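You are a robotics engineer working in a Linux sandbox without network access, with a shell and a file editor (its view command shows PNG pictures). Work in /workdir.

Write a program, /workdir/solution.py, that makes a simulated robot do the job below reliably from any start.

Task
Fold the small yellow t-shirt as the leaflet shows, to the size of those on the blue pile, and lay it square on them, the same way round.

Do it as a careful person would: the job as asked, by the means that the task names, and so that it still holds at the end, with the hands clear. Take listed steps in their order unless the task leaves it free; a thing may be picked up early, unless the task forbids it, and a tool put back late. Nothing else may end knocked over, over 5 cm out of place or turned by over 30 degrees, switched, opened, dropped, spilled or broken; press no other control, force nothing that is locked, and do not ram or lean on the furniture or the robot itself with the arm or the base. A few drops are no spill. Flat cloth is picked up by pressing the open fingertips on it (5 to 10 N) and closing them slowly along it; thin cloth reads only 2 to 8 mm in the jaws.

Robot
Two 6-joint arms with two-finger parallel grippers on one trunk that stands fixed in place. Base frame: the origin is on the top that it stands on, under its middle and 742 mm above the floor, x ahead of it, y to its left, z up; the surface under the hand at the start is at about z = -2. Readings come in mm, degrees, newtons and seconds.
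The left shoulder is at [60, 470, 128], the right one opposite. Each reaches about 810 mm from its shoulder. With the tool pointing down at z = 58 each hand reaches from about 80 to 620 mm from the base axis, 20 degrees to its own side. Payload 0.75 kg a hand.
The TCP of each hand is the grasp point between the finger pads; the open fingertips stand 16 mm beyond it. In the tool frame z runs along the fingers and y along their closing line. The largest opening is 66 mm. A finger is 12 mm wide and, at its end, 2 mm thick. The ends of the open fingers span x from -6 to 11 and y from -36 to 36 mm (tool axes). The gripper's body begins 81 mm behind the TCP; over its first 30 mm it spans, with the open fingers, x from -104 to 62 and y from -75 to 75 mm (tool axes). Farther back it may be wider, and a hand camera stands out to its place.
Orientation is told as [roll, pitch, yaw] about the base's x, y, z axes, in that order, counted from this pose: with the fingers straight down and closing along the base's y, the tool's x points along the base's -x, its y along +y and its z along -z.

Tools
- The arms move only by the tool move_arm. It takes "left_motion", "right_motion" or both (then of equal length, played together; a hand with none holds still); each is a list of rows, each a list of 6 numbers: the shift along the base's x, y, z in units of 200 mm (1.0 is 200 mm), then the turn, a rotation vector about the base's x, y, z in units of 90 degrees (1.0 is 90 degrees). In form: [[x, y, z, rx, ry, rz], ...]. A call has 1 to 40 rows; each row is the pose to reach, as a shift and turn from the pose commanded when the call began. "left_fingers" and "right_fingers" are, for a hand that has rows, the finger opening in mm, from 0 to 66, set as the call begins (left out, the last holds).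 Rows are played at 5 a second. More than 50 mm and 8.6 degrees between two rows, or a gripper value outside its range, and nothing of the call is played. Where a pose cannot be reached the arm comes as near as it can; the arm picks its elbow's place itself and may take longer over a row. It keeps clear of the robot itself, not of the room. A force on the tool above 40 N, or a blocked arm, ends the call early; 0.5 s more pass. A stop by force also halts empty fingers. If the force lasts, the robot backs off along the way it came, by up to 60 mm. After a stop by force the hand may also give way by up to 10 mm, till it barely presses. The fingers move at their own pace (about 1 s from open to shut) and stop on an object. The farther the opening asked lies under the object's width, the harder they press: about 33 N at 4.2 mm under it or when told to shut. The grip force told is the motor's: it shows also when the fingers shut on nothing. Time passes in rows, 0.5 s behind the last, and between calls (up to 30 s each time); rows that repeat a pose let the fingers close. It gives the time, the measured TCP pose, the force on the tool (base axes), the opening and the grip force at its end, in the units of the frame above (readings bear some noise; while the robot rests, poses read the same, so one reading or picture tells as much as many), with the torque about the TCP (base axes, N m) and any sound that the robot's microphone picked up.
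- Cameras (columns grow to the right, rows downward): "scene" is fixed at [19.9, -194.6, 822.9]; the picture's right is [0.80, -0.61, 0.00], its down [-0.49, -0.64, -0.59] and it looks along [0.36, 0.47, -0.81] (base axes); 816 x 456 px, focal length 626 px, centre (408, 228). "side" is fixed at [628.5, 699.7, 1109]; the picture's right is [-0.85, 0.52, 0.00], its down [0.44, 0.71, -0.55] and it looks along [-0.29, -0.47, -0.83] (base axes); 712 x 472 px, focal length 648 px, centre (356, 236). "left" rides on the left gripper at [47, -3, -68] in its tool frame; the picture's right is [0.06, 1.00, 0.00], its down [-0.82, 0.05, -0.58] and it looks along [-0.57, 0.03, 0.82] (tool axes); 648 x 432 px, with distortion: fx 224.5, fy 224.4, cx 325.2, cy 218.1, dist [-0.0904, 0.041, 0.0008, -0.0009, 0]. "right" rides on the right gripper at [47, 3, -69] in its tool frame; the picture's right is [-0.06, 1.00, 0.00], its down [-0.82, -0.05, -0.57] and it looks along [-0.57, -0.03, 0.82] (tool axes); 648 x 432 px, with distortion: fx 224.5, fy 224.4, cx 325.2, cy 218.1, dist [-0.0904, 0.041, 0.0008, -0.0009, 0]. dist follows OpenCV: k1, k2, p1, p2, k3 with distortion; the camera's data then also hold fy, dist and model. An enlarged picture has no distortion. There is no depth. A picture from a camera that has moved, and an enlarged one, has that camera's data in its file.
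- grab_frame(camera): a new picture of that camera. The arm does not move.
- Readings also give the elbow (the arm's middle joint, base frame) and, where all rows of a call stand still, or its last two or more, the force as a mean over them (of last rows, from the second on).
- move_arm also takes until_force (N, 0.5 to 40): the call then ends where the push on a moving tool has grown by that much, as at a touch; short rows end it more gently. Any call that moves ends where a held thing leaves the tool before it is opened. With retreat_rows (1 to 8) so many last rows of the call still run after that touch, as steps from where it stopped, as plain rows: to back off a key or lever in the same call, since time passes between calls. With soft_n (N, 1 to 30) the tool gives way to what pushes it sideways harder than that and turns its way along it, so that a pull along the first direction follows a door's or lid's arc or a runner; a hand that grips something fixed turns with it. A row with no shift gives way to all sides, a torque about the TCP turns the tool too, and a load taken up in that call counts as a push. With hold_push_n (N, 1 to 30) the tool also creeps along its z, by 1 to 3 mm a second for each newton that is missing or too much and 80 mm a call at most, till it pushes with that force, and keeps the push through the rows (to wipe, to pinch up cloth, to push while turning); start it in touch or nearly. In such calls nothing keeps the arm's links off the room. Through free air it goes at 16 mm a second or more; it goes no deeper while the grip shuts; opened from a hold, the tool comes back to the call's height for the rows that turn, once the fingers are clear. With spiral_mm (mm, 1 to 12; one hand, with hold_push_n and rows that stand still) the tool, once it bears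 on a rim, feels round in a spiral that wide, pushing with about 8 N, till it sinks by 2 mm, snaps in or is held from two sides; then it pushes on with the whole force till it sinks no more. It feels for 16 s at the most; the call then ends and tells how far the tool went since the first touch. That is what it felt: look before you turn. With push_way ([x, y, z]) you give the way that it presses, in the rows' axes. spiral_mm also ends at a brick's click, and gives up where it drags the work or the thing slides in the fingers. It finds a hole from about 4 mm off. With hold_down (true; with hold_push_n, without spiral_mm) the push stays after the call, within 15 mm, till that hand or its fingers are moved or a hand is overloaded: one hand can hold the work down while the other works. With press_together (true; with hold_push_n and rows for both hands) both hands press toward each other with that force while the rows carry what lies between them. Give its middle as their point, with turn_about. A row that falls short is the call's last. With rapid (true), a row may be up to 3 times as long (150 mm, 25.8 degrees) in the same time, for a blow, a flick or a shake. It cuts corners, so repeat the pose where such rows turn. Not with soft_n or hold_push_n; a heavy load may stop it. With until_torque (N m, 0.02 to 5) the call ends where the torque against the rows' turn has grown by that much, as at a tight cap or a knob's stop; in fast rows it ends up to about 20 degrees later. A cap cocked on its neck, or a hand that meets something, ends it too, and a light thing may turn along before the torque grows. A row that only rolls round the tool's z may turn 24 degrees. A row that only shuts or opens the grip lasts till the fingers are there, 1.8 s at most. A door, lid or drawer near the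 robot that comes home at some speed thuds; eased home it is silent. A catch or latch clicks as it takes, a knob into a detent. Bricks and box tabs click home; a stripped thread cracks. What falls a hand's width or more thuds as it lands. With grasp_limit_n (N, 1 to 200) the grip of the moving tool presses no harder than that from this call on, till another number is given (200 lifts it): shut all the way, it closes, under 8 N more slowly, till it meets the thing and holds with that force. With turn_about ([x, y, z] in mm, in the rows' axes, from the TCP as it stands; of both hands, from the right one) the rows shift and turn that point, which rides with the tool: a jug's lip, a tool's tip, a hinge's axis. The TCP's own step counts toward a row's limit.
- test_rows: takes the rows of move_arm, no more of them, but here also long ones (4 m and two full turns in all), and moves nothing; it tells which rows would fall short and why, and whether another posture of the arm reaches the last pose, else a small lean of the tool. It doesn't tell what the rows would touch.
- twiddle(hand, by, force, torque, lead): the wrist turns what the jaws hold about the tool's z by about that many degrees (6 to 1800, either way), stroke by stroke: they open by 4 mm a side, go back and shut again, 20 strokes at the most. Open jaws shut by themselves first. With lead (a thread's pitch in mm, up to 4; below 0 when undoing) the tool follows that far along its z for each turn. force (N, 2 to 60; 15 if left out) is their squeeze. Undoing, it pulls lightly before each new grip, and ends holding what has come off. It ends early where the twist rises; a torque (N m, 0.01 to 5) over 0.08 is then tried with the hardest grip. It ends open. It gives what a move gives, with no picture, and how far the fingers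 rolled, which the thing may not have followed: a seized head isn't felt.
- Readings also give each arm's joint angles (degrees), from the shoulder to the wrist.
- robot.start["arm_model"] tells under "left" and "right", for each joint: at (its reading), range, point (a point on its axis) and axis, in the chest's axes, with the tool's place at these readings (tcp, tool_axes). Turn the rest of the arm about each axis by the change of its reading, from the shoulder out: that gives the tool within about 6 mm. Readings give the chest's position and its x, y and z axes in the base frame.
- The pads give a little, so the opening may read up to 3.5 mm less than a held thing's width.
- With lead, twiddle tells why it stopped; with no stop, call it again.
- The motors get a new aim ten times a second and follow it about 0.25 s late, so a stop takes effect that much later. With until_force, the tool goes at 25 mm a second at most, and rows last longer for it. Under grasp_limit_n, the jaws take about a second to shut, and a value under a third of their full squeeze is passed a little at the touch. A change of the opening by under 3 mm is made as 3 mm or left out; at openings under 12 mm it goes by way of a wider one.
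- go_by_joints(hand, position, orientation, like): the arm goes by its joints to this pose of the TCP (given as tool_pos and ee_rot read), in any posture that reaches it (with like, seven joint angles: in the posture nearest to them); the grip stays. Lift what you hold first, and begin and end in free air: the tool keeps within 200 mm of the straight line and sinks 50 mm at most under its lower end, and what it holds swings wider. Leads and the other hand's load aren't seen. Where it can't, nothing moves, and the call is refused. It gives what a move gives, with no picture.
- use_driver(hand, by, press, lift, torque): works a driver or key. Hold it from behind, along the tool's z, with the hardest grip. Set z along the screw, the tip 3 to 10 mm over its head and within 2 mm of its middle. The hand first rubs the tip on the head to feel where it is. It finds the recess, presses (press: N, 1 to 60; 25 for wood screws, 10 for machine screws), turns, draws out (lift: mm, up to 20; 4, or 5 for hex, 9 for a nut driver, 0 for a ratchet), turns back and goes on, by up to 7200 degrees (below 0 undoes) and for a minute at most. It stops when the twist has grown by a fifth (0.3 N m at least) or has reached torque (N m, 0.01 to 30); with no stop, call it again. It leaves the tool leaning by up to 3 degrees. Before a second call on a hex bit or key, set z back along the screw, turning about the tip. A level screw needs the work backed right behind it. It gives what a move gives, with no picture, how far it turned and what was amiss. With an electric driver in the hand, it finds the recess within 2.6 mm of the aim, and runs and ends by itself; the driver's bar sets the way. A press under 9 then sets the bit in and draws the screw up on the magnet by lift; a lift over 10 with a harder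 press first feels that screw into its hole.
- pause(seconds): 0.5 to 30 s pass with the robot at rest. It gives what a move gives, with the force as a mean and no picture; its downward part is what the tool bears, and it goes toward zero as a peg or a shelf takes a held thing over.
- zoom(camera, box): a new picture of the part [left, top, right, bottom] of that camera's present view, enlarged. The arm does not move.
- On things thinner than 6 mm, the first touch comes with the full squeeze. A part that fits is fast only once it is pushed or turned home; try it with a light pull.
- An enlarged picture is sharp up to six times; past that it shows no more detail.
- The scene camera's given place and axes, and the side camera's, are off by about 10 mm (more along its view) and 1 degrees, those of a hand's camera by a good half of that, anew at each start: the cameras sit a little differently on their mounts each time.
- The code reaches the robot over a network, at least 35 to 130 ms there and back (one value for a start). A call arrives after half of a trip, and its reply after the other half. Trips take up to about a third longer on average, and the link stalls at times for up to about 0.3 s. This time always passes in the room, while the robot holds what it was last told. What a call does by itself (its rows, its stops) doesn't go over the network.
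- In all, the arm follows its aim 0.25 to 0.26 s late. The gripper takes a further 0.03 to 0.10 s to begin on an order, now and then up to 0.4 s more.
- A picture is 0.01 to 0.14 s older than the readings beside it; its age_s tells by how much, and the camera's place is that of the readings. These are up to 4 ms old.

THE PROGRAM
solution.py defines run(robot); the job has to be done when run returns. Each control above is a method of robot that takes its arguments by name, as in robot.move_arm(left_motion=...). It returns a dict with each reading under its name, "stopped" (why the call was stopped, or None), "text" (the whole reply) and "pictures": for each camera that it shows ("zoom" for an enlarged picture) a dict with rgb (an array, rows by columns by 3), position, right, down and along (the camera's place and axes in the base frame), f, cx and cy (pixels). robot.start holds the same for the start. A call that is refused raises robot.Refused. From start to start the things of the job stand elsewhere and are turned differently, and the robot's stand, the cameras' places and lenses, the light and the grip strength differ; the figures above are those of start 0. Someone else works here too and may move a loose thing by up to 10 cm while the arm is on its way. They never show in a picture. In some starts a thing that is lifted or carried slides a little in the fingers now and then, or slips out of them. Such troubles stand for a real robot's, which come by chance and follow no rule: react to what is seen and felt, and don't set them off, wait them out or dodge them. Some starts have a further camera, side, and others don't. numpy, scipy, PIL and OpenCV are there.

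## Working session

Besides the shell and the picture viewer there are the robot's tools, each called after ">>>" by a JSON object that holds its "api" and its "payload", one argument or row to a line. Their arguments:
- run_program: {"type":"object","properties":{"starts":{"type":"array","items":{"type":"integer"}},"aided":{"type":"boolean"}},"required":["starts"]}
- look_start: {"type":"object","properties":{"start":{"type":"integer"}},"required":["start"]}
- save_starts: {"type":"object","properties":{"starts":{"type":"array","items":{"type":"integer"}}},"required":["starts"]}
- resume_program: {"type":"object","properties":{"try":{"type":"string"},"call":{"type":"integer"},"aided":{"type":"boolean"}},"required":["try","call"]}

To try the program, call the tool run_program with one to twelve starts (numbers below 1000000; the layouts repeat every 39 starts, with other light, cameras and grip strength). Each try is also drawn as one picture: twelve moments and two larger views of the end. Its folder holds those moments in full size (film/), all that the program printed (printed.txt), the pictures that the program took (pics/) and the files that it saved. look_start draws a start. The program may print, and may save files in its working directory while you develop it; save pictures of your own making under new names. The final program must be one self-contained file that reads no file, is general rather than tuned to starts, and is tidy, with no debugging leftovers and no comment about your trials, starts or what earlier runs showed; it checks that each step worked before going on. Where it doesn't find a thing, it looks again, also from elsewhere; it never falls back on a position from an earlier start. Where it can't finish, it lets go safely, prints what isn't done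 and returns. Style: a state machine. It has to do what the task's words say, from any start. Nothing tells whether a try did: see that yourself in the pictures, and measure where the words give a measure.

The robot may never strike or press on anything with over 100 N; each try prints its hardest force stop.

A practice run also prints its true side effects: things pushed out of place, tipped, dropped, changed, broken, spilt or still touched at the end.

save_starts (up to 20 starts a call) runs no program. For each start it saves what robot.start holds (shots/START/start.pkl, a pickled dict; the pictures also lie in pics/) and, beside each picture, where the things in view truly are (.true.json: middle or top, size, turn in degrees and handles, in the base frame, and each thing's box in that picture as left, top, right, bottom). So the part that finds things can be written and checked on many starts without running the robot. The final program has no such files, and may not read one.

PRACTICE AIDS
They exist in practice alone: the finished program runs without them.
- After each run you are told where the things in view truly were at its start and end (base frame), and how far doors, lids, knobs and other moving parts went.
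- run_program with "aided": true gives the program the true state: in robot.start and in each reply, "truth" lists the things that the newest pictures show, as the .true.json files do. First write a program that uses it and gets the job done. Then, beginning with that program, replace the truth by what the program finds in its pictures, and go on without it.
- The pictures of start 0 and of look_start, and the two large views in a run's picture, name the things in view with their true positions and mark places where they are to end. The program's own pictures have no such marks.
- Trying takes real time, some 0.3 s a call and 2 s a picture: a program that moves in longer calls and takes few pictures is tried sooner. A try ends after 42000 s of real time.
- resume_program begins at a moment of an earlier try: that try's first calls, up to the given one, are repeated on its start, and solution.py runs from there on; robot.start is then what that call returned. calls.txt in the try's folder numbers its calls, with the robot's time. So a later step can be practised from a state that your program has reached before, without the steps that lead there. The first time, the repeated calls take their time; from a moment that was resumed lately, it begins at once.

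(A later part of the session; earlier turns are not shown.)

```bash
cd /workdir; grep -n "def runviews" -A14 dev.py; cat src/30_view.py; cat src/20_kin.py
```

```text
14:def runviews(run):
15-    "all hand views of a run: {call number: View}, calibration, truth"
16-    L=pickle.load(open(run+'/log.pkl','rb')); cal=pickle.load(open(run+'/cal.pkl','rb')); V={}
17-    for n,(name,kw,o) in enumerate(L,1):
18-        if name=='move_arm': last=o
19-        elif name=='grab_frame' and kw['camera'] in HANDS:
20-            h=kw['camera']; v=View(h,{**o['pictures'][h],'rgb':cv2.imread(f'{run}/c{n:03d}_{h}.png')[...,::-1]},last); v.correct(cal[0][h]); v.clear=~grown(cal[2][h],4); v.white=cal[1][h]; V[n]=v
21-    from tr import truth
22-    return V,cal,truth(int(run.split('start')[-1].split('_')[0])%39)

# ---------------------------------------------------------------- pictures

class Grid:
    """A map of the table seen from above: rows run along x, columns along y."""

    def __init__(self, low, high, cell):
        self.low, self.cell = np.array(low, float), cell
        self.xy = np.stack(np.meshgrid(*(np.arange(a, b, cell) for a, b in zip(low, high)),
                                       indexing="ij"), -1)
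        self.shape = self.xy.shape[:2]

    def pixel(self, xy):
        return ((np.asarray(xy)[..., :2] - self.low) / self.cell)[..., ::-1]

    def place(self, pixel):
        return self.low + self.cell * np.asarray(pixel)[..., ::-1]

    def sample(self, image, xy):
        index = np.moveaxis(np.atleast_2d(self.pixel(xy))[..., ::-1], -1, 0)
        values = ndimage.map_coordinates(image, index, order=1, mode="nearest", output=float)
        return values.reshape(np.shape(xy)[:-1])

    def fill(self, polygon):
        image = np.zeros(self.shape, np.uint8)
        cv2.fillPoly(image, [np.int32(np.round(self.pixel(polygon) * 16))], 1, shift=4)
        return image > 0


def disc(radius):
    return cv2.getStructuringElement(cv2.MORPH_ELLIPSE, (2 * radius + 1,) * 2)


def grown(mask, radius):
    change = cv2.dilate if radius > 0 else cv2.erode
    return change(mask.astype(np.uint8), disc(abs(radius))) > 0


def largest_part(mask):
    labels, count = ndimage.label(mask)
    if count == 0:
        return mask
    return labels == 1 + np.argmax(np.bincount(labels.ravel())[1:])


class View:
    """A hand camera's picture with the camera's place."""

    def __init__(self, hand, picture, reply):
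        self.hand, self.rgb = hand, np.ascontiguousarray(picture["rgb"])
        self.matrix = np.array([[picture["f"], 0, picture["cx"]],
                                [0, picture.get("fy", picture["f"]), picture["cy"]], [0, 0, 1.0]])
        self.dist = np.array(picture.get("dist", np.zeros(5)), float)
        self.position = np.array(picture["position"], float)
        self.axes = np.column_stack([picture[name] for name in ("right", "down", "along")])
        point, axes = read_pose(reply, hand)
        self.joints = inverse(hand, point, axes)
        self.mount = (axes.T @ (self.position - point), axes.T @ self.axes)
        self.clear, self.white = np.ones(self.rgb.shape[:2], bool), np.full(3, 200.0)

    def correct(self, errors):
        """Moves the camera to its true place, given the joints' offsets and the mount's errors."""
        point, axes = forward(self.hand, self.joints + errors[:6])
        self.position = point + axes @ (self.mount[0] + errors[9:])
        self.axes = axes @ turn(errors[6:9]) @ self.mount[1]

    def project(self, points):
        local = (points - self.position) @ self.axes
        depth = np.maximum(local[..., 2], 1e-3)
        x, y = np.clip(local[..., 0] / depth, -9, 9), np.clip(local[..., 1] / depth, -9, 9)
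        k1, k2, p1, p2, k3 = self.dist
        r = x * x + y * y
        gain = 1 + r * (k1 + r * (k2 + r * k3))
        bent = np.stack([x * gain + 2 * p1 * x * y + p2 * (r + 2 * x * x),
                         y * gain + 2 * p2 * x * y + p1 * (r + 2 * y * y)], -1)
        return np.clip(bent * np.diag(self.matrix)[:2] + self.matrix[:2, 2] - 0.5, -9999, 9999)

    def local_rays(self, pixels):
        pixels = np.float64(pixels).reshape(-1, 1, 2) + 0.5
        flat = cv2.undistortPointsIter(pixels, self.matrix, self.dist, None, None, (3, 30, 1e-9))
        return unit(at_height(flat.reshape(-1, 2), 1.0))

    def on_level(self, pixels, z):
        rays = self.local_rays(pixels) @ self.axes.T
        return (self.position + rays * ((z - self.position[2]) / rays[:, 2])[:, None])[:, :2]

    def laid_on(self, points, *images):
        """The images of this view, laid on a grid of points."""
        pixels = np.float32(self.project(points))
        return [cv2.remap(np.float32(image) if image.dtype == bool else image, pixels, None,
                          cv2.INTER_LINEAR) for image in images]

    def colours_at(self, points):
        """The colours on a grid of points as shares of the table's white, and where they are seen."""
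        image, clear = self.laid_on(points, np.float32((self.rgb + 4.0) / (self.white + 4)), self.clear)
        return image, clear > 0.99

    def colours(self, grid, z):
        return self.colours_at(at_height(grid.xy, z))


def table_white(views):
    pixels = np.concatenate([view.rgb[:170:3, ::3].reshape(-1, 3) for view in views])
    return np.median(pixels[pixels.min(1) >= np.percentile(pixels.min(1), 60)], 0)


def mosaic(views, grid, z):
    """The views joined on the level z, each place taken from those that see it most steeply."""
    total, weights = 0.0, 1e-9
    for view in views:
        image, seen = view.colours(grid, z)
        steepness = unit(at_height(grid.xy, z) - view.position)[..., 2]
        weight = np.minimum(cv2.distanceTransform(np.uint8(seen), cv2.DIST_L2, 3) / 12, 1) * steepness ** 12
        total, weights = total + image * weight[..., None], weights + weight
    return np.float32(total / weights[..., None])


def is_yellow(image):
    red, green, blue = np.moveaxis(cv2.GaussianBlur(image, (0, 0), 0.8), -1, 0)
    return (blue < 0.66 * np.minimum(red, 1.15 * green)) & (red > 0.12)


def is_blue(image):
    red, green, blue = np.moveaxis(cv2.GaussianBlur(image, (0, 0), 0.8), -1, 0)
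    return (blue > 1.35 * red) & (blue > red + 0.12) & (blue > green)


# ---------------------------------------------------------------- the arms' geometry

SHOULDER = {hand: np.array([60.0, 470.0 * SIDE[hand], 128.0]) for hand in HANDS}
UPPER_ARM, FOREARM, WRIST_TO_TIP, TCP_TO_TIP = 305.9, 300.0, 216.0, 16.0
JOINT_LOW = np.array([-170, -88, 25, -165, 8, -168]) * DEG
JOINT_HIGH = np.array([170, 79, 162, 165, 123, 168]) * DEG
WRIST_STOPS, PITCH_MARGIN = np.array([172, 121, 172]) * DEG, np.array([0, 0, 0, 0, 2.5, 0]) * DEG
FINGERS_DOWN = np.diag([-1.0, 1.0, -1.0])
OPEN = 66.0


def spin(axis, angle):
    """Turns (one or many) about the x, y or z axis, given as 0, 1 or 2."""
    one, two = (axis + 1) % 3, (axis + 2) % 3
    matrix = np.zeros(np.shape(angle) + (3, 3))
    matrix[..., axis, axis] = 1
    matrix[..., one, one] = matrix[..., two, two] = np.cos(angle)
    matrix[..., two, one], matrix[..., one, two] = np.sin(angle), -np.sin(angle)
    return matrix


def tool_axes(yaw, lean=0.0, toward=0.0):
    """Fingers down at this yaw, then leaned so that they point toward that bearing."""
    return spin(2, toward) @ spin(1, -lean) @ spin(2, yaw - toward) @ FINGERS_DOWN


def links(hand, q):
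    """Elbow, wrist and tool axes for the joints q: swivel, shoulder, elbow, roll, pitch, roll."""
    q = np.moveaxis(q, -1, 0)
    upper = spin(2, q[0]) @ spin(1, q[1])
    fore = upper @ spin(1, q[2])
    elbow = SHOULDER[hand] + UPPER_ARM * upper[..., 2]
    return elbow, elbow + FOREARM * fore[..., 2], fore @ spin(2, q[3]) @ spin(1, q[4]) @ spin(2, q[5])


def forward(hand, q):
    _, wrist, axes = links(hand, q)
    return wrist + WRIST_TO_TIP * axes[..., 2], axes


def inverse(hand, point, axes):
    """Joint angles (elbow up) for one pose or many; out of reach the elbow comes out just past its limit."""
    w = point - WRIST_TO_TIP * axes[..., 2] - SHOULDER[hand]
    swivel = np.arctan2(w[..., 1], w[..., 0])
    bend = (norm(w) ** 2 - UPPER_ARM ** 2 - FOREARM ** 2) / (2 * UPPER_ARM * FOREARM)
    elbow = np.arccos(np.clip(bend, -1, np.cos(JOINT_LOW[2] - 0.06)))
    shoulder = (np.arctan2(norm(w[..., :2]), w[..., 2])
                - np.arctan2(FOREARM * np.sin(elbow), UPPER_ARM + FOREARM * np.cos(elbow)))
    m = spin(1, -shoulder - elbow) @ spin(2, -swivel) @ axes
    return np.stack([swivel, shoulder, elbow, np.arctan2(m[..., 1, 2], m[..., 0, 2]),
                     np.arccos(np.clip(m[..., 2, 2], -1, 1)),
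                     np.arctan2(m[..., 2, 1], -m[..., 2, 0])], -1)


def shifted(hand, q, shift, offsets=0.0):
    """The joints that move the fingertips by this much; at a joint's limit the tool turns a little."""
    point, axes = forward(hand, q)
    exact, low, high = inverse(hand, point + shift, axes), JOINT_LOW + offsets, JOINT_HIGH + offsets
    if ((exact > low) & (exact < high)).all() and abs(exact - q).max() < 1:
        return exact

    def misfit(x):
        reached, turned = forward(hand, x)
        return np.r_[reached - point - shift, 30 * turn_between(axes, turned), 10 * (x - q)]

    return least_squares(misfit, np.clip(q, low, high), bounds=(low, high), max_nfev=15).x


def azimuth(hand, point):
    return bearing(np.asarray(point)[:2] - SHOULDER[hand][:2])


def read_pose(reply, hand):
    axes = Rotation.from_euler("xyz", reply[hand + "_ee_rot"], degrees=True).as_matrix() @ FINGERS_DOWN
    return np.array(reply[hand + "_tool_pos"]) + TCP_TO_TIP * axes[:, 2], axes



# Balls that cover the gripper: x, y, z from the fingertips' middle, share of the opening in y, radius.
GRIPPER = np.array([[2, 3, -10, 0.5, 9], [2, -3, -10, -0.5, 9], [0, 7, -42, 0.5, 16],
                    [0, -7, -42, -0.5, 16], [0, 10, -80, 0.5, 24], [0, -10, -80, -0.5, 24],
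                    [0, 52, -110, 0, 30], [0, -52, -110, 0, 30], [47, 0, -92, 0, 22],
                    [-82, 10, -125, 0, 33], [-82, -10, -125, 0, 33], [-40, 0, -150, 0, 26],
                    [0, 0, -150, 0, 42], [0, 0, -216, 0, 42]])
ALONG_LINK = np.array([0.0, 0.2, 0.4, 0.6, 0.8])[:, None]
RADII = np.r_[GRIPPER[:, 4], [40] * 9]


def body(hand, q, opening):
    """Middles of the balls that cover the gripper, the forearm and the upper arm."""
    elbow, wrist, axes = links(hand, q)
    elbow, wrist = elbow[..., None, :], wrist[..., None, :]
    local = GRIPPER[:, :3] + np.outer(GRIPPER[:, 3], [0, opening, 0]) + WRIST_TO_TIP * UP
    return np.concatenate([wrist + local @ np.swapaxes(axes, -1, -2), elbow + ALONG_LINK * (wrist - elbow),
                           elbow + ALONG_LINK[1:] * (SHOULDER[hand] - elbow)], -2)


def gap_between(balls, others):
    """The least distance between two arms' balls (one set or many)."""
    squares = ((balls ** 2).sum(-1)[..., None] + (others ** 2).sum(-1)[..., None, :]
               - 2 * balls @ np.swapaxes(others, -1, -2))
    return (np.sqrt(np.maximum(squares, 0)) - RADII[:, None] - RADII).min((-2, -1))
```

```bash
cd /workdir; ls; wc -l src/*.py; diff -rq src src_032
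```

```text
chain.py
clean.py
close.py
crop.py
dev.py
ed.py
ends.py
exp
fake.py
fin.py
final_029.py
fk.sh
folds.py
fseq.sh
geo.py
hems.py
looksel.py
mk.sh
mont.py
om.py
ov.py
pick.py
pics
replay.py
rounds.py
rowm.py
rows.py
runs
seq.sh
sh.sh
shots
solution.py
src
src_014
src_016
src_017
src_018
src_019
src_020
src_021
src_022
src_023
src_024
src_025
src_026
src_027
src_028
src_029
src_030
src_032
st.py
st2.sh
start0
story.py
story2.py
summ.py
tr.py
v
ver.py
zo.py
    62 src/10_head.py
   103 src/20_kin.py
   126 src/30_view.py
   136 src/40_calib.py
   196 src/45_plan.py
   100 src/50_arms.py
   158 src/60_cloth.py
   153 src/65_room.py
   202 src/70_hands.py
   137 src/75_places.py
   889 src/80_job.py
  2262 total
```

```bash
cd /workdir; cat src/80_job.py | head -520
```

```text
# ---------------------------------------------------------------- the job

# The left hand's poses for the first look (the right's are mirrored): place, yaw, lean and its bearing.
FIRST_LOOKS = [((230, 250, 380), 0, 0, 0), ((290, 230, 330), 70, 10, 0), ((185, 235, 330), -60, 3, 0),
               ((220, 170, 280), -110, 10, 0), ((200, 200, 300), 0, 18, 90), ((170, 190, 280), 110, 10, 0),
               ((200, 190, 200), 30, 20, 0), ((230, 190, 300), 0, -12, 0)]
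MOST_ROUNDS, MOST_FAILURES, MOST_LAYINGS = 64, 7, 7

Sight = namedtuple("Sight", "cloth image views")
Grasp = namedtuple("Grasp", "point ridge")

# Laying the shirt down with two hands: the fingers' opening for the pinch, the widest gap between the
# hands, how far the shirt hangs down, how much of it is trailed out flat, and the fingers' lean at the end.
Lay = namedtuple("Lay", "opening gap hang trail lean")
SPREAD, FLAT = Lay(36, 470, 310, 310, 0.0), Lay(32, 298, 410, 415, 0.4)

# A fold: the fingers' opening, the arc's rise as a share of its radius, and the height and the opening
# at which the fingers let go.
Fold = namedtuple("Fold", "opening rise height release")
SIDE_FOLD, HEM_FOLD = Fold(32, 0.5, 18, 50), Fold(32, 0.6, 30, 50)

# One hand's part in a fold: from where to where, how much it matters that the jaws close along the
# fold's way, and whether it takes a sleeve.
Move = namedtuple("Move", "start end strict sleeve", defaults=(3.0, False))


def first_possible(attempt, options):
    """What the attempt gives for the first of the options that the arms can do."""
    for option in options:
        try:
            return attempt(option)
        except NoWay:
            continue
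    raise NoWay("the arms can do it in none of the ways")


def abreast(middle, across, gap, z, ridges, strict, lean=(0.0, 0.0)):
    """Stops for two hands that hold an edge between them; across is the bearing from right to left."""
    return {hand: Stop(at_height(middle + SIDE[hand] * gap / 2 * heading(across), z), ridges[hand] + across, strict,
                       False, lean) for hand in HANDS}


def round_the_mast(begin, end, count):
    """Evenly spaced points on a way for the middle between the hands that passes ahead of the robot's mast."""
    x, y = np.linspace(begin, end, 60).T
    x = np.where(abs(y) < 210, np.maximum(x, 150 * np.sqrt(abs(1 - (y / 210) ** 2))), x)
    gone = np.r_[0, np.cumsum(np.hypot(np.diff(x), np.diff(y)))]
    return np.column_stack([np.interp(between(0, gone[-1], count), gone, part) for part in (x, y)])


def by_hand(stops):
    return {hand: [pair[hand] for pair in stops] for hand in stops[0]}


def leftward(v):
    """The bearing of the line from the right hand to the left, counted so that it passes through +y."""
    return np.pi / 2 + wrap(bearing(v) - np.pi / 2)


class Job:
    """The state machine. Each state is a method that does one step, checks it and names the next state."""

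    def __init__(self, robot):
        self.robot, self.hands = robot, Hands(robot)
        self.planner, self.arms = self.hands.planner, self.hands.arms
        self.leaflet = self.leaflet_home = self.pile = self.sight = self.hem = self.packet = None
        self.pile_top, self.far_edge, self.rounds = 0.0, Frame((600, 0), 0.0), 0
        self.room, self.places, self.steps, self.failures = None, {}, [], 0
        self.last_held, self.least_span, self.tail, self.folded = [], 410, None, []
        self.hung_square, self.undone = False, "the shirt is not spread out"

    def run(self):
        state = self.look_around
        while state:
            if state != self.assess:
                self.steps.append(state)
            try:
                following = state()
                state, self.failures = following, self.failures * (state == self.assess)
            except (Trouble, self.robot.Refused) as trouble:
                self.failures += 1
                state = self.recover(state, trouble)
        print("Not done: " + self.undone if self.undone else "The shirt lies folded on the pile.")
        if self.leaflet_home:
            print("Not done: the leaflet is not back in its place")

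    def steps_since(self, *states):
        return list(itertools.takewhile(lambda step: step not in states, reversed(self.steps)))

    # ------------------------------------------------------------ getting to know the table

    def look_from(self, looks, take):
        views = []
        for point, yaw, lean, toward in looks:
            ways = {}
            for hand in HANDS:
                place = np.multiply(point, [1, SIDE[hand], 1])
                outward = azimuth(hand, place)
                axes = tool_axes(outward + SIDE[hand] * yaw * DEG, lean * DEG, outward + SIDE[hand] * toward * DEG)
                ways[hand] = [inverse(hand, place, axes)]
            self.hands.go(ways, OPEN, step=80)
            views += [take(hand) for hand in HANDS]
        return views

    def look_around(self):
        """Calibrates the hands' cameras, and finds the leaflet, the pile and the table."""
        hands = self.hands
        views = self.look_from(FIRST_LOOKS, self.arms.view)
        for hand in HANDS:
            own = [view for view in views if view.hand == hand]
            hands.fingers[hand], hands.white[hand] = finger_mask(own), table_white(own)
            for view in own:
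                view.clear, view.white = ~grown(hands.fingers[hand], 3), hands.white[hand]
        errors, points = calibrate(views, hands.fingers)
        if len(points) < 50 or max(abs(errors[hand] / ERROR_SPREAD).max() for hand in HANDS) > 8:
            raise Trouble("the pictures do not agree")
        self.arms.errors, self.planner.swivel_offset = errors, {hand: errors[hand][0] for hand in HANDS}
        for view in views:
            view.correct(errors[view.hand])
        self.pile = find_pile(views, 30.0)
        self.pile_top = self.pile and height_of(self.pile, points)
        if self.pile_top is None:
            raise Trouble("the pile is not found")
        self.set_leaflet(find_leaflet(views, points, 0.0))
        self.look_at_pile()
        self.feel_table(is_yellow(mosaic(views, ROOM, 10.0)))
        self.pile_top = max(self.pile_top, self.planner.table + LEAST_PILE_HEIGHT)
        self.set_leaflet(find_leaflet(views, points, self.planner.table))
        if self.leaflet is None:
            self.far_edge = find_far_edge(views, self.planner.table)
        return self.make_room

    def set_leaflet(self, frame):
        """Without a leaflet ahead, the hands keep out of the unseen room behind the robot."""
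        self.leaflet = frame
        self.planner.things["leaflet"] = (leaflet_box(frame, self.planner.table) if frame else
                                          Box(np.array([-300, 0, 120]), np.eye(3), (200, 400, 150)))

    def set_pile(self, pile):
        self.pile, self.planner.things["pile"] = pile, pile_box(pile, self.pile_top + 5)

    def look_at_pile(self):
        for most_dent in (15, 15, 40):
            known = self.places and self.pile
            pile = (find_pile([self.view_of_pile()], self.pile_top, known)
                    or find_pile(self.look_from(FIRST_LOOKS[:4], self.hands.view), self.pile_top, known))
            if pile:
                moved = norm(middle_of(pile) - middle_of(self.pile))
                self.set_pile(pile)
                if moved < 25 and pile.dent < most_dent:
                    return
        raise Trouble("the pile is not found")

    def watch_pile(self, views):
        """Chooses the places anew if these views show all of the pile, and somewhere else."""
        with contextlib.suppress(Trouble):
            pile = find_pile(views, self.pile_top, self.pile)
            whole = pile and max(abs(pile.length - self.pile.length), abs(pile.width - self.pile.width), pile.dent) < 18
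            if whole and norm(middle_of(pile) - middle_of(self.pile)) > 20:
                self.set_pile(self.pile._replace(frame=pile.frame))
                self.choose_places()

    def view_of_pile(self, side=0):
        """A picture from above the pile, or from above its edge on this side."""
        target = at_height(middle_of(self.pile) + 100 * side * self.pile.frame.across, self.pile_top)
        nearer = "left" if self.pile.frame.origin[1] > 0 else "right"

        def view(option):
            hand, distance, quarters = option
            posture = looking(hand, target, distance, self.pile.frame.angle + quarters * np.pi / 2)
            if self.planner.clearance(hand, body(hand, posture, OPEN)) < 15:
                raise NoWay("no room for the camera")
            self.hands.travel({hand: [posture], OTHER[hand]: [parked(OTHER[hand])]}, OPEN)
            return self.hands.view(hand)

        turns = (0, 2) if side else (1, -1, 0, 2)
        return first_possible(view, itertools.product((nearer, OTHER[nearer]), (400, 360, 320), turns))

    def feel_table(self, shirt):
        """Each hand touches the bare table at a free spot."""
        room = Places(self.planner, Frame((370, 0), 0.0))
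        free = np.minimum.reduce([room.tall, room.low + 30, ROOM.cell * ndimage.distance_transform_edt(~shirt) + 30])
        ways = {}
        for hand in HANDS:
            score = np.minimum(free, 90) - 0.1 * norm(ROOM.xy - [260, SIDE[hand] * 190])
            spot = ROOM.xy.reshape(-1, 2)[np.argmax(score - 100 * (SIDE[hand] * ROOM.xy[..., 1] < 110))]
            ways[hand] = [Stop(at_height(spot, self.pile_top - 30), azimuth(hand, spot), 1.0, True)]
        self.hands.press({hand: path[0] for hand, path in self.hands.plan_anew(ways, 30)[0].items()}, 30)
        self.hands.level = {hand: self.hands.tips(hand)[2] for hand in HANDS}
        self.planner.table = np.mean(list(self.hands.level.values()))
        self.hands.nudge(dict.fromkeys(HANDS, 80 * UP))

    def choose_places(self):
        self.room = Places(self.planner, self.far_edge)
        collar_far = self.pile.frame.along[0] < 0
        self.places = {"rope": self.room.for_rope(), "spread": self.room.for_spread(collar_far),
                       "flat": self.room.for_flat(collar_far, self.pile.frame.origin[1] > 0)}

    def make_room(self):
        """Sets the leaflet back for the time being if the shirt could not lie flat before it."""
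        if self.leaflet_home:
            self.look_at_leaflet()
        self.choose_places()
        if self.leaflet:
            now, back, cost = self.leaflet, Frame((515, self.leaflet.origin[1]), 0.0), self.places["flat"][0].cost
            self.set_leaflet(back)
            self.choose_places()
            self.set_leaflet(now)
            if cost - self.places["flat"][0].cost > 0.8:
                self.leaflet_home = self.leaflet_home or now
                self.slide_leaflet(back)
            self.choose_places()
        return self.assess

    def look_at_leaflet(self):
        views = []
        for looks in ([FIRST_LOOKS[4], FIRST_LOOKS[6], FIRST_LOOKS[7]], FIRST_LOOKS[:3]):
            views += self.look_from(looks, self.hands.view)
            points = points_in_space(views)
            off_pile = box_distance(self.planner.things["pile"], at_height(points, self.pile_top)) > 20
            frame = find_leaflet(views, points[off_pile], self.planner.table)
            if frame:
                return self.set_leaflet(frame)
        raise Trouble("the leaflet is not found")

    def slide_leaflet(self, goal):
        """Takes the leaflet by its two side edges and slides it there, or as far as it goes lightly."""
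        frames = [Frame(x[:2], x[2]) for x in np.linspace([*self.leaflet.origin, self.leaflet.angle],
                                                          [*goal.origin, goal.angle], 5)]

        def way(hand, dip, skew, roll):
            finger = turn([0, 0, SIDE[hand] * skew]) @ [0, -SIDE[hand] * np.cos(dip), -np.sin(dip)]
            side = roll * unit(np.cross([1, 0, 0], finger))
            tool = np.column_stack([side, np.cross(finger, side), finger])
            path = []
            for frame, back in [(frames[0], 95), *((frame, 0) for frame in frames), (frames[-1], 70)]:
                card = spin(2, frame.angle) @ spin(1, CARD_LEAN)
                point = card @ ([0, SIDE[hand] * (CARD_HALF_WIDTH - 32), 105] - back * finger)
                path.append(inverse(hand, at_height(frame.origin, self.planner.table) + point, card @ tool))
            path = np.array(path)
            gap = self.planner.clearance(hand, body(hand, path[:1], 50)).min()
            return (min(joint_room(path).min(), 0.2) - 0.3 * skew - 0.02 * max(0, 10 - gap)
                    - 0.1 * abs(np.diff(path, axis=0)).max()), path

        paths = {hand: max((way(hand, dip * DEG, skew * DEG, roll) for dip in (22, 32) for skew in (0, 8, 16, 24)
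                            for roll in (1, -1)), key=lambda found: found[0])[1] for hand in HANDS}
        paths = {hand: np.clip(path, JOINT_LOW, JOINT_HIGH) for hand, path in paths.items()}
        self.hands.travel({hand: [shifted(hand, path[0], [-90, 0, 70]), path[0]] for hand, path in paths.items()}, 56)
        try:
            self.hands.go({hand: path[1:2] for hand, path in paths.items()}, step=20)
            self.hands.nudge(dict.fromkeys(HANDS, 0), 0, grasp_limit_n=14)
            held = self.leaflet.local(self.hands.middle())
            self.hands.go({hand: path[2:-1] for hand, path in paths.items()}, step=20, until_force=13)
            angle = bearing(self.hands.tips("left") - self.hands.tips("right")) - np.pi / 2
            self.set_leaflet(Frame(Frame(self.hands.middle(), angle).place(-held), angle))
        finally:
            self.hands.nudge(dict.fromkeys(HANDS, 0), 50, grasp_limit_n=200)
            self.hands.go({hand: [shifted(hand, self.arms.joints(hand), extra - 75 * self.arms.aim(hand)[1][:, 2])
                                  for extra in ([0, 0, 0], [-100, 0, 80])] for hand in HANDS})
        self.hands.travel({hand: [parked(hand)] for hand in HANDS}, OPEN)
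        self.look_at_leaflet()

    # ------------------------------------------------------------ spreading the shirt out

    def look(self, height=4.0):
        """The shirt from above, looked for farther afield if it is not in the middle."""
        views, aside = [], -40 * np.sign(self.pile.frame.origin[1])
        for x, y in ((245, 155), (330, 400), (180, 170)):
            self.hands.travel({hand: [looking(hand, np.array([x, aside + SIDE[hand] * y, 0]), 450,
                                              -SIDE[hand] * np.pi / 2)] for hand in HANDS}, OPEN)
            views += [self.hands.view(hand) for hand in HANDS]
            mask, seen = self.shirt_in(views, self.planner.table + height)
            if mask.sum() > 4000 and ((grown(mask, 3) & ~seen).sum() < 50 or len(views) == 6):
                self.sight = Sight(Outline(MAP, mask), mosaic(views, MAP, self.planner.table + height), views)
                self.watch_pile(views)
                return self.sight.cloth
        raise Trouble("the shirt is not found")

    def shirt_in(self, views, z):
        """The cells of the map that are yellow in all the views that show them well, and those shown."""
        mask, seen = True, False
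        for view in views:
            image, clear = view.colours(MAP, z)
            clear &= unit(view.position - at_height(MAP.xy, z))[..., 2] > 0.62
            mask, seen = mask & (is_yellow(image) | ~clear), seen | clear
        if self.leaflet:
            u, v = np.moveaxis(self.leaflet.local(MAP.xy), -1, 0)
            mask &= (u < 70) | (abs(v) > 1.3 * CARD_HALF_WIDTH)
        return grown(ndimage.binary_fill_holes(grown(largest_part(grown(mask & seen, -1)), 7)), -6), seen

    def print_shows(self, below=np.inf):
        """Whether the print on the chest shows, no farther from the hem than this."""
        inner = grown(self.sight.cloth.mask, -4) & (self.hem.local(MAP.xy)[..., 0] < below)
        foreign = ~is_yellow(self.sight.image) & (self.sight.image[..., 2] > 0.22)
        return grown(inner & foreign, -1).sum() > 25

    def assess(self):
        """Looks at how the shirt lies and chooses the step that opens it further."""
        self.rounds += 1
        if self.rounds > MOST_ROUNDS:
            return self.finish
        begun, tried = bool(self.folded), self.steps_since(self.string_out, self.turn_over, self.fold_side).count
        self.undone, self.folded = "the shirt is not spread out", []
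        cloth = self.look()
        self.hem, likeness = find_hem(cloth)
        if self.failures > 1 or tried(self.spread_by_sleeves) > 2:
            return self.string_out
        if self.steps[-1] in (self.spread_by_ends, self.spread_by_sleeves):
            self.hung_square = 94000 < cloth.area < 116000 and likeness > 0.85
        if cloth.area < 85000 and likeness > 0.55 and self.steps[-1] == self.spread_by_ends and not self.failures:
            return self.lay_by_hem
        if begun or cloth.area < 85000 or likeness < 0.75:
            return self.spread_by_ends if self.far_pairs() and tried(self.spread_by_ends) < 3 else self.string_out
        right_way_round = self.hem.along @ self.pile.frame.along < 0
        if self.print_shows(self.hem.local(cloth.rim)[:, 0].max() - 40) == right_way_round:
            return self.turn_over
        if right_way_round and self.lies_flat():
            return self.assess if self.make_way(need_of_side(self.pile_side(), False), 4.0) else self.fold_side
        if self.steps[-1] != self.lay_by_hem:
            return self.lay_by_hem
        left, right = self.sleeve_tips().values()
        if norm(left.point - right.point) > 2 * HALF_HEM and tried(self.spread_by_sleeves) < 2:
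            return self.spread_by_sleeves
        return self.lay_by_hem if tried(self.lay_by_hem) < 2 else self.string_out

    def lies_flat(self):
        """Whether the shirt has its full size and the shoulders lie where they should, as far as the table goes.

        More is asked of a shirt that has not hung square from its cuffs, whose front may be shifted against its back.
        """
        cloth, shoulders = self.sight.cloth, self.hem.place(both_sides(along_polyline(HALF_BODY[1:], 15)))
        over_edge = np.maximum(0, self.far_edge.local(shoulders)[:, 0])
        return (cloth.area > (130000 if self.hung_square else 136000) - 100 * self.rounds
                and (cloth.depth(shoulders) + over_edge).min() > -25)

    def ground(self, hand, point, reach=8):
        """The height of what cloth lies on around this point: the table, the pile or an arm's foot plate."""
        boxes = [self.planner.things["pile"], *(box for box in ROBOT_PARTS if box.half[2] < 20)]
        return max([self.hands.level[hand], *(box.middle[2] + box.half[2] for box in boxes
                                              if box_distance(box, at_height(point, box.middle[2])) < reach)])

    def on_cloth(self, hand, grasp, strict=1.0, lean=(0.0, 0.0)):
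        return Stop(at_height(grasp.point, self.ground(hand, grasp.point)), grasp.ridge, strict, True, lean)

    def pinch(self, paths, opening):
        cloth = self.sight.cloth
        nearest = {hand: cloth.rim[norm(cloth.rim - forward(hand, path[0])[0][:2]).argmin()]
                   for hand, path in paths.items()}
        return self.hands.pinch(paths, opening, {hand: cloth.inward(point)[0] for hand, point in nearest.items()})

    def corner(self, tip):
        inward = self.sight.cloth.inward(tip)[0]
        inset = min((14, 26, 38), key=lambda inset: self.crowded(tip + inset * inward) + 3 * inset)
        return Grasp(tip + inset * inward, bearing(inward))

    def crowded(self, point, wanted=22):
        room = min(ROOM.sample(np.minimum(self.room.tall, self.room.low), point),
                   *(norm(point - SHOULDER[hand][:2]) - 150 for hand in HANDS))
        return min(200.0, 5 * max(0.0, wanted - room))

    def sleeve_tips(self, upward=-0.2):
        """The outermost corners of the sleeves, lower or upper, by the hand on whose side they lie."""
        cloth, hem = self.sight.cloth, self.hem
        sides = {hand: SIDE[hand] * np.sign(hem.across[1]) for hand in HANDS}
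        return {hand: self.corner(cloth.farthest(side * hem.across + upward * hem.along, hem.place((320, side * 200)), 120))
                for hand, side in sides.items()}

    def far_pairs(self):
        """Pairs of sharp corners so far apart that they are ends of the shirt, other than those last held."""
        pairs, corners = [], [(self.corner(tip), share) for tip, share in self.sight.cloth.tips()]
        for (a, share_a), (b, share_b) in itertools.permutations(corners, 2):
            span, leftness = norm(a.point - b.point), unit(a.point - b.point)[1]
            again = sum(min(norm(a.point - held), norm(b.point - held)) < 70 for held in self.last_held) == 2
            if span > self.least_span and not again and leftness > -0.2:
                cost = 400 * (share_a + share_b) + self.crowded(a.point) + self.crowded(b.point) - span - 20 * leftness
                pairs.append((cost, {"left": a, "right": b}))
        return [pair for _, pair in sorted(pairs, key=lambda found: found[0])]

    def rope_stops(self, hand, start, ridge, place):
        """Lifts the shirt clear from the start and draws it out along the table."""
        side = place.left * SIDE[hand]
        reach = place.frame.place((0, -270 * side)) - SHOULDER[hand][:2]
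        too_far = max(0.0, norm(reach) - 615)
        top = at_height(SHOULDER[hand][:2] + reach - too_far * unit(reach), 535)
        end = at_height(min((place.frame.place((0, v * side)) for v in np.linspace(too_far + 265, 200, 12)),
                            key=lambda point: self.crowded(point, 50) // 50), 40)
        self.last_held, self.least_span, self.tail = [], 410, top[:2]
        return [Stop(point, ridge, 0.02) for point in [*between(start, top, 7), top, *between(top, end, 9)]]

    def hang_from(self, grasps, straight_up=70):
        """Hangs the shirt from the first of these corners in reach and lays it down lengthwise, away from the pile."""
        first = "left" if self.pile.frame.origin[1] < 0 else "right"

        def plan(option):
            grasp, hand, place = option
            down = self.on_cloth(hand, grasp, 0.5)
            rising = between(down.point, down.point + straight_up * UP, straight_up // 70)
            stops = [down, *(Stop(point, grasp.ridge, 0.5) for point in rising),
                     *self.rope_stops(hand, rising[-1], grasp.ridge, place)]
            return self.hands.plan_anew({hand: stops}, 36)[0]

        paths = first_possible(plan, itertools.product(grasps, (first, OTHER[first]), self.places["rope"][:3]))
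        self.hands.go(self.pinch(paths, 36), step=70)
        self.hands.let_go(paths)
        return self.assess

    def string_out(self):
        """Takes the corner that sticks out most, or that hung lowest, so that an end of the shirt comes out."""
        cloth = self.sight.cloth
        tips = sorted(cloth.tips(), key=lambda tip: self.crowded(self.corner(tip[0]).point) + (
            -norm(tip[0] - cloth.core()) if self.tail is None else 300 * tip[1] + norm(tip[0] - self.tail)))
        return self.hang_from([self.corner(tip) for tip, _ in tips[max(0, self.failures - 2):] + tips])

    def turn_over(self):
        """Takes the sleeve next to the pile over to the other side, which turns the shirt face down."""
        self.hang_from([self.sleeve_tips(0.4)["left" if self.pile.frame.origin[1] > 0 else "right"]])
        self.least_span = 320
        return self.assess

    def lay_stops(self, place, ridges, gap, lay):
        """Lowers the hanging shirt so that it trails behind the hands and ends flat at the place."""
        flat = max(24, lay.hang - lay.trail + 20)
        track = [*np.linspace((lay.trail + 50, lay.hang + 50), (38, flat), 10), (8, 9)]
        pairs = [abreast(place.frame.place((u, 0)), leftward(place.left * place.frame.across), gap,
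                         self.planner.table + z, ridges, 0.1 if z > 150 else 1.0, lay.lean * place.frame.along * (z < 150))
                 for u, z in track]
        for hand, stop in itertools.chain(*(pair.items() for pair in pairs)):
            stop.point[2] = max(stop.point[2], self.ground(hand, stop.point, 25) + 9)
        return pairs

    def plan_lift(self, grasps, place, gap, lay, lean=(0.0, 0.0)):
        """Plans the whole of picking up two corners, drawing them apart and laying the shirt at the place."""
        line = grasps["left"].point - grasps["right"].point
        start = np.r_[grasps["right"].point + line / 2, leftward(line), min(gap, norm(line)), 70]
        end = np.r_[place.frame.place((lay.trail + 20, 0)), leftward(place.left * place.frame.across), gap, lay.hang + 50]
        ridges = {hand: grasps[hand].ridge - start[2] for hand in HANDS}
        shares = np.linspace(0, 1, 7)[:, None] ** [1.6, 1.6, 1.3, 1, 0.8]
        stops = [{hand: self.on_cloth(hand, grasps[hand], 1.0, lean) for hand in HANDS}]
        stops += [abreast(x[:2], *x[2:], ridges, 0.1) for x in start + shares * (end - start)]
        stops += self.lay_stops(place, ridges, lay.gap, lay)
        paths = self.hands.plan_anew(by_hand(stops), lay.opening)[0]
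        return {hand: path[:9] for hand, path in paths.items()}, ridges, place

    def lay_down(self, place, ridges, gap, lay):
        stops = self.lay_stops(place, ridges, gap, lay)
        self.hands.go(first_possible(lambda first: self.hands.plan_on(by_hand(stops[first:])), range(3)), step=60)
        self.hands.settle({hand: stop.point for hand, stop in stops[-1].items()})
        self.last_held = [self.hands.tips(hand)[:2] for hand in HANDS]
        self.least_span, self.tail = 375, place.frame.place((lay.trail + 100, 0))
        self.hands.let_go(HANDS)
        return self.assess

    def spread_by_ends(self):
        return self.spread(self.far_pairs()[:4])

    def spread_by_sleeves(self):
        return self.spread([self.sleeve_tips()])

    def spread(self, pairs):
        """Hangs the shirt between the first of these pairs of corners in reach and lays it down broadside."""
        def plan(option):
            grasps, place = option
            return self.plan_lift(grasps, place, min(norm(grasps["left"].point - grasps["right"].point) - 15, 420), SPREAD)

        try:
            paths, ridges, place = first_possible(plan, itertools.product(pairs, self.places["spread"][:8]))
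        except NoWay:
            return self.string_out
        paths = self.pinch(paths, SPREAD.opening)
        self.hands.go({hand: [*path[:-1], 0.85 * path[-2] + 0.15 * path[-1]] for hand, path in paths.items()}, step=70)
        self.hands.draw_apart({hand: path[-1] for hand, path in paths.items()})
        return self.lay_down(place, ridges, min(self.hands.gap() + 2, SPREAD.gap), SPREAD)

    def lay_by_hem(self):
        """Hangs the shirt from the hem's corners and lays it flat, the same side up."""
        cloth, hem, grasps = self.sight.cloth, self.hem, {}
        for hand in HANDS:
            side = SIDE[hand] * np.sign(hem.across[1])
            outward = unit(side * hem.across - hem.along)
            corner = cloth.farthest(outward, hem.place((0, side * HALF_HEM)), 45)
            grasps[hand] = Grasp(corner - 11 * outward, hem.angle + side * np.pi / 4)
        try:
            paths, ridges, place = first_possible(
                lambda place: self.plan_lift(grasps, place, FLAT.gap - 20, FLAT, 0.4 * hem.along), self.places["flat"][:5])
        except NoWay:
            return self.spread_by_sleeves
        paths = self.pinch(paths, FLAT.opening)
        gap = min(self.hands.gap() + 12, FLAT.gap)
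        self.hands.go({hand: path[:-1] for hand, path in paths.items()}, step=70)
        return self.lay_down(place, ridges, gap, FLAT)

    # ------------------------------------------------------------ folding

    def arc(self, hand, start, end, fold, ridge, twist=0.0):
        """Stops that take a pinched edge over from start to end, twisting it by so much on the way."""
        half, level = (end - start) / 2, self.hands.level[hand]
        return [Stop(at_height(start + half * (1 - np.cos(angle)),
                               level + fold.height * angle / np.pi + (35 + fold.rise * norm(half)) * np.sin(angle)),
                     ridge + twist * (1 - np.cos(angle)) / 2, 1.0 + 2 * abs(twist), False,
                     (0.6 * np.cos(angle) - 0.3) * unit(half)) for angle in between(0, np.pi, 8)]

    def share_out(self, points, way, opening):
        """Joint paths for the easiest way to share out these points among the hands."""
        plans = []
        for hands in itertools.permutations(HANDS, len(points)):
            try:
                paths, cost = self.hands.plan_anew({hand: way(hand, point) for hand, point in zip(hands, points)}, opening)
            except NoWay:
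                continue
            plans.append((cost, {hand: paths[hand] for hand in hands}))
        if not plans:
            raise NoWay("the hands cannot get at the shirt where it lies")
        return min(plans, key=lambda plan: plan[0])[1]

    def plan_fold(self, moves, way, fold):
        ridge = bearing(normal(way))
        paths = self.share_out(moves, lambda hand, move: [
            self.on_cloth(hand, Grasp(move.start, ridge), move.strict),
            *self.arc(hand, move.start, move.end, fold, ridge)], fold.opening)
```

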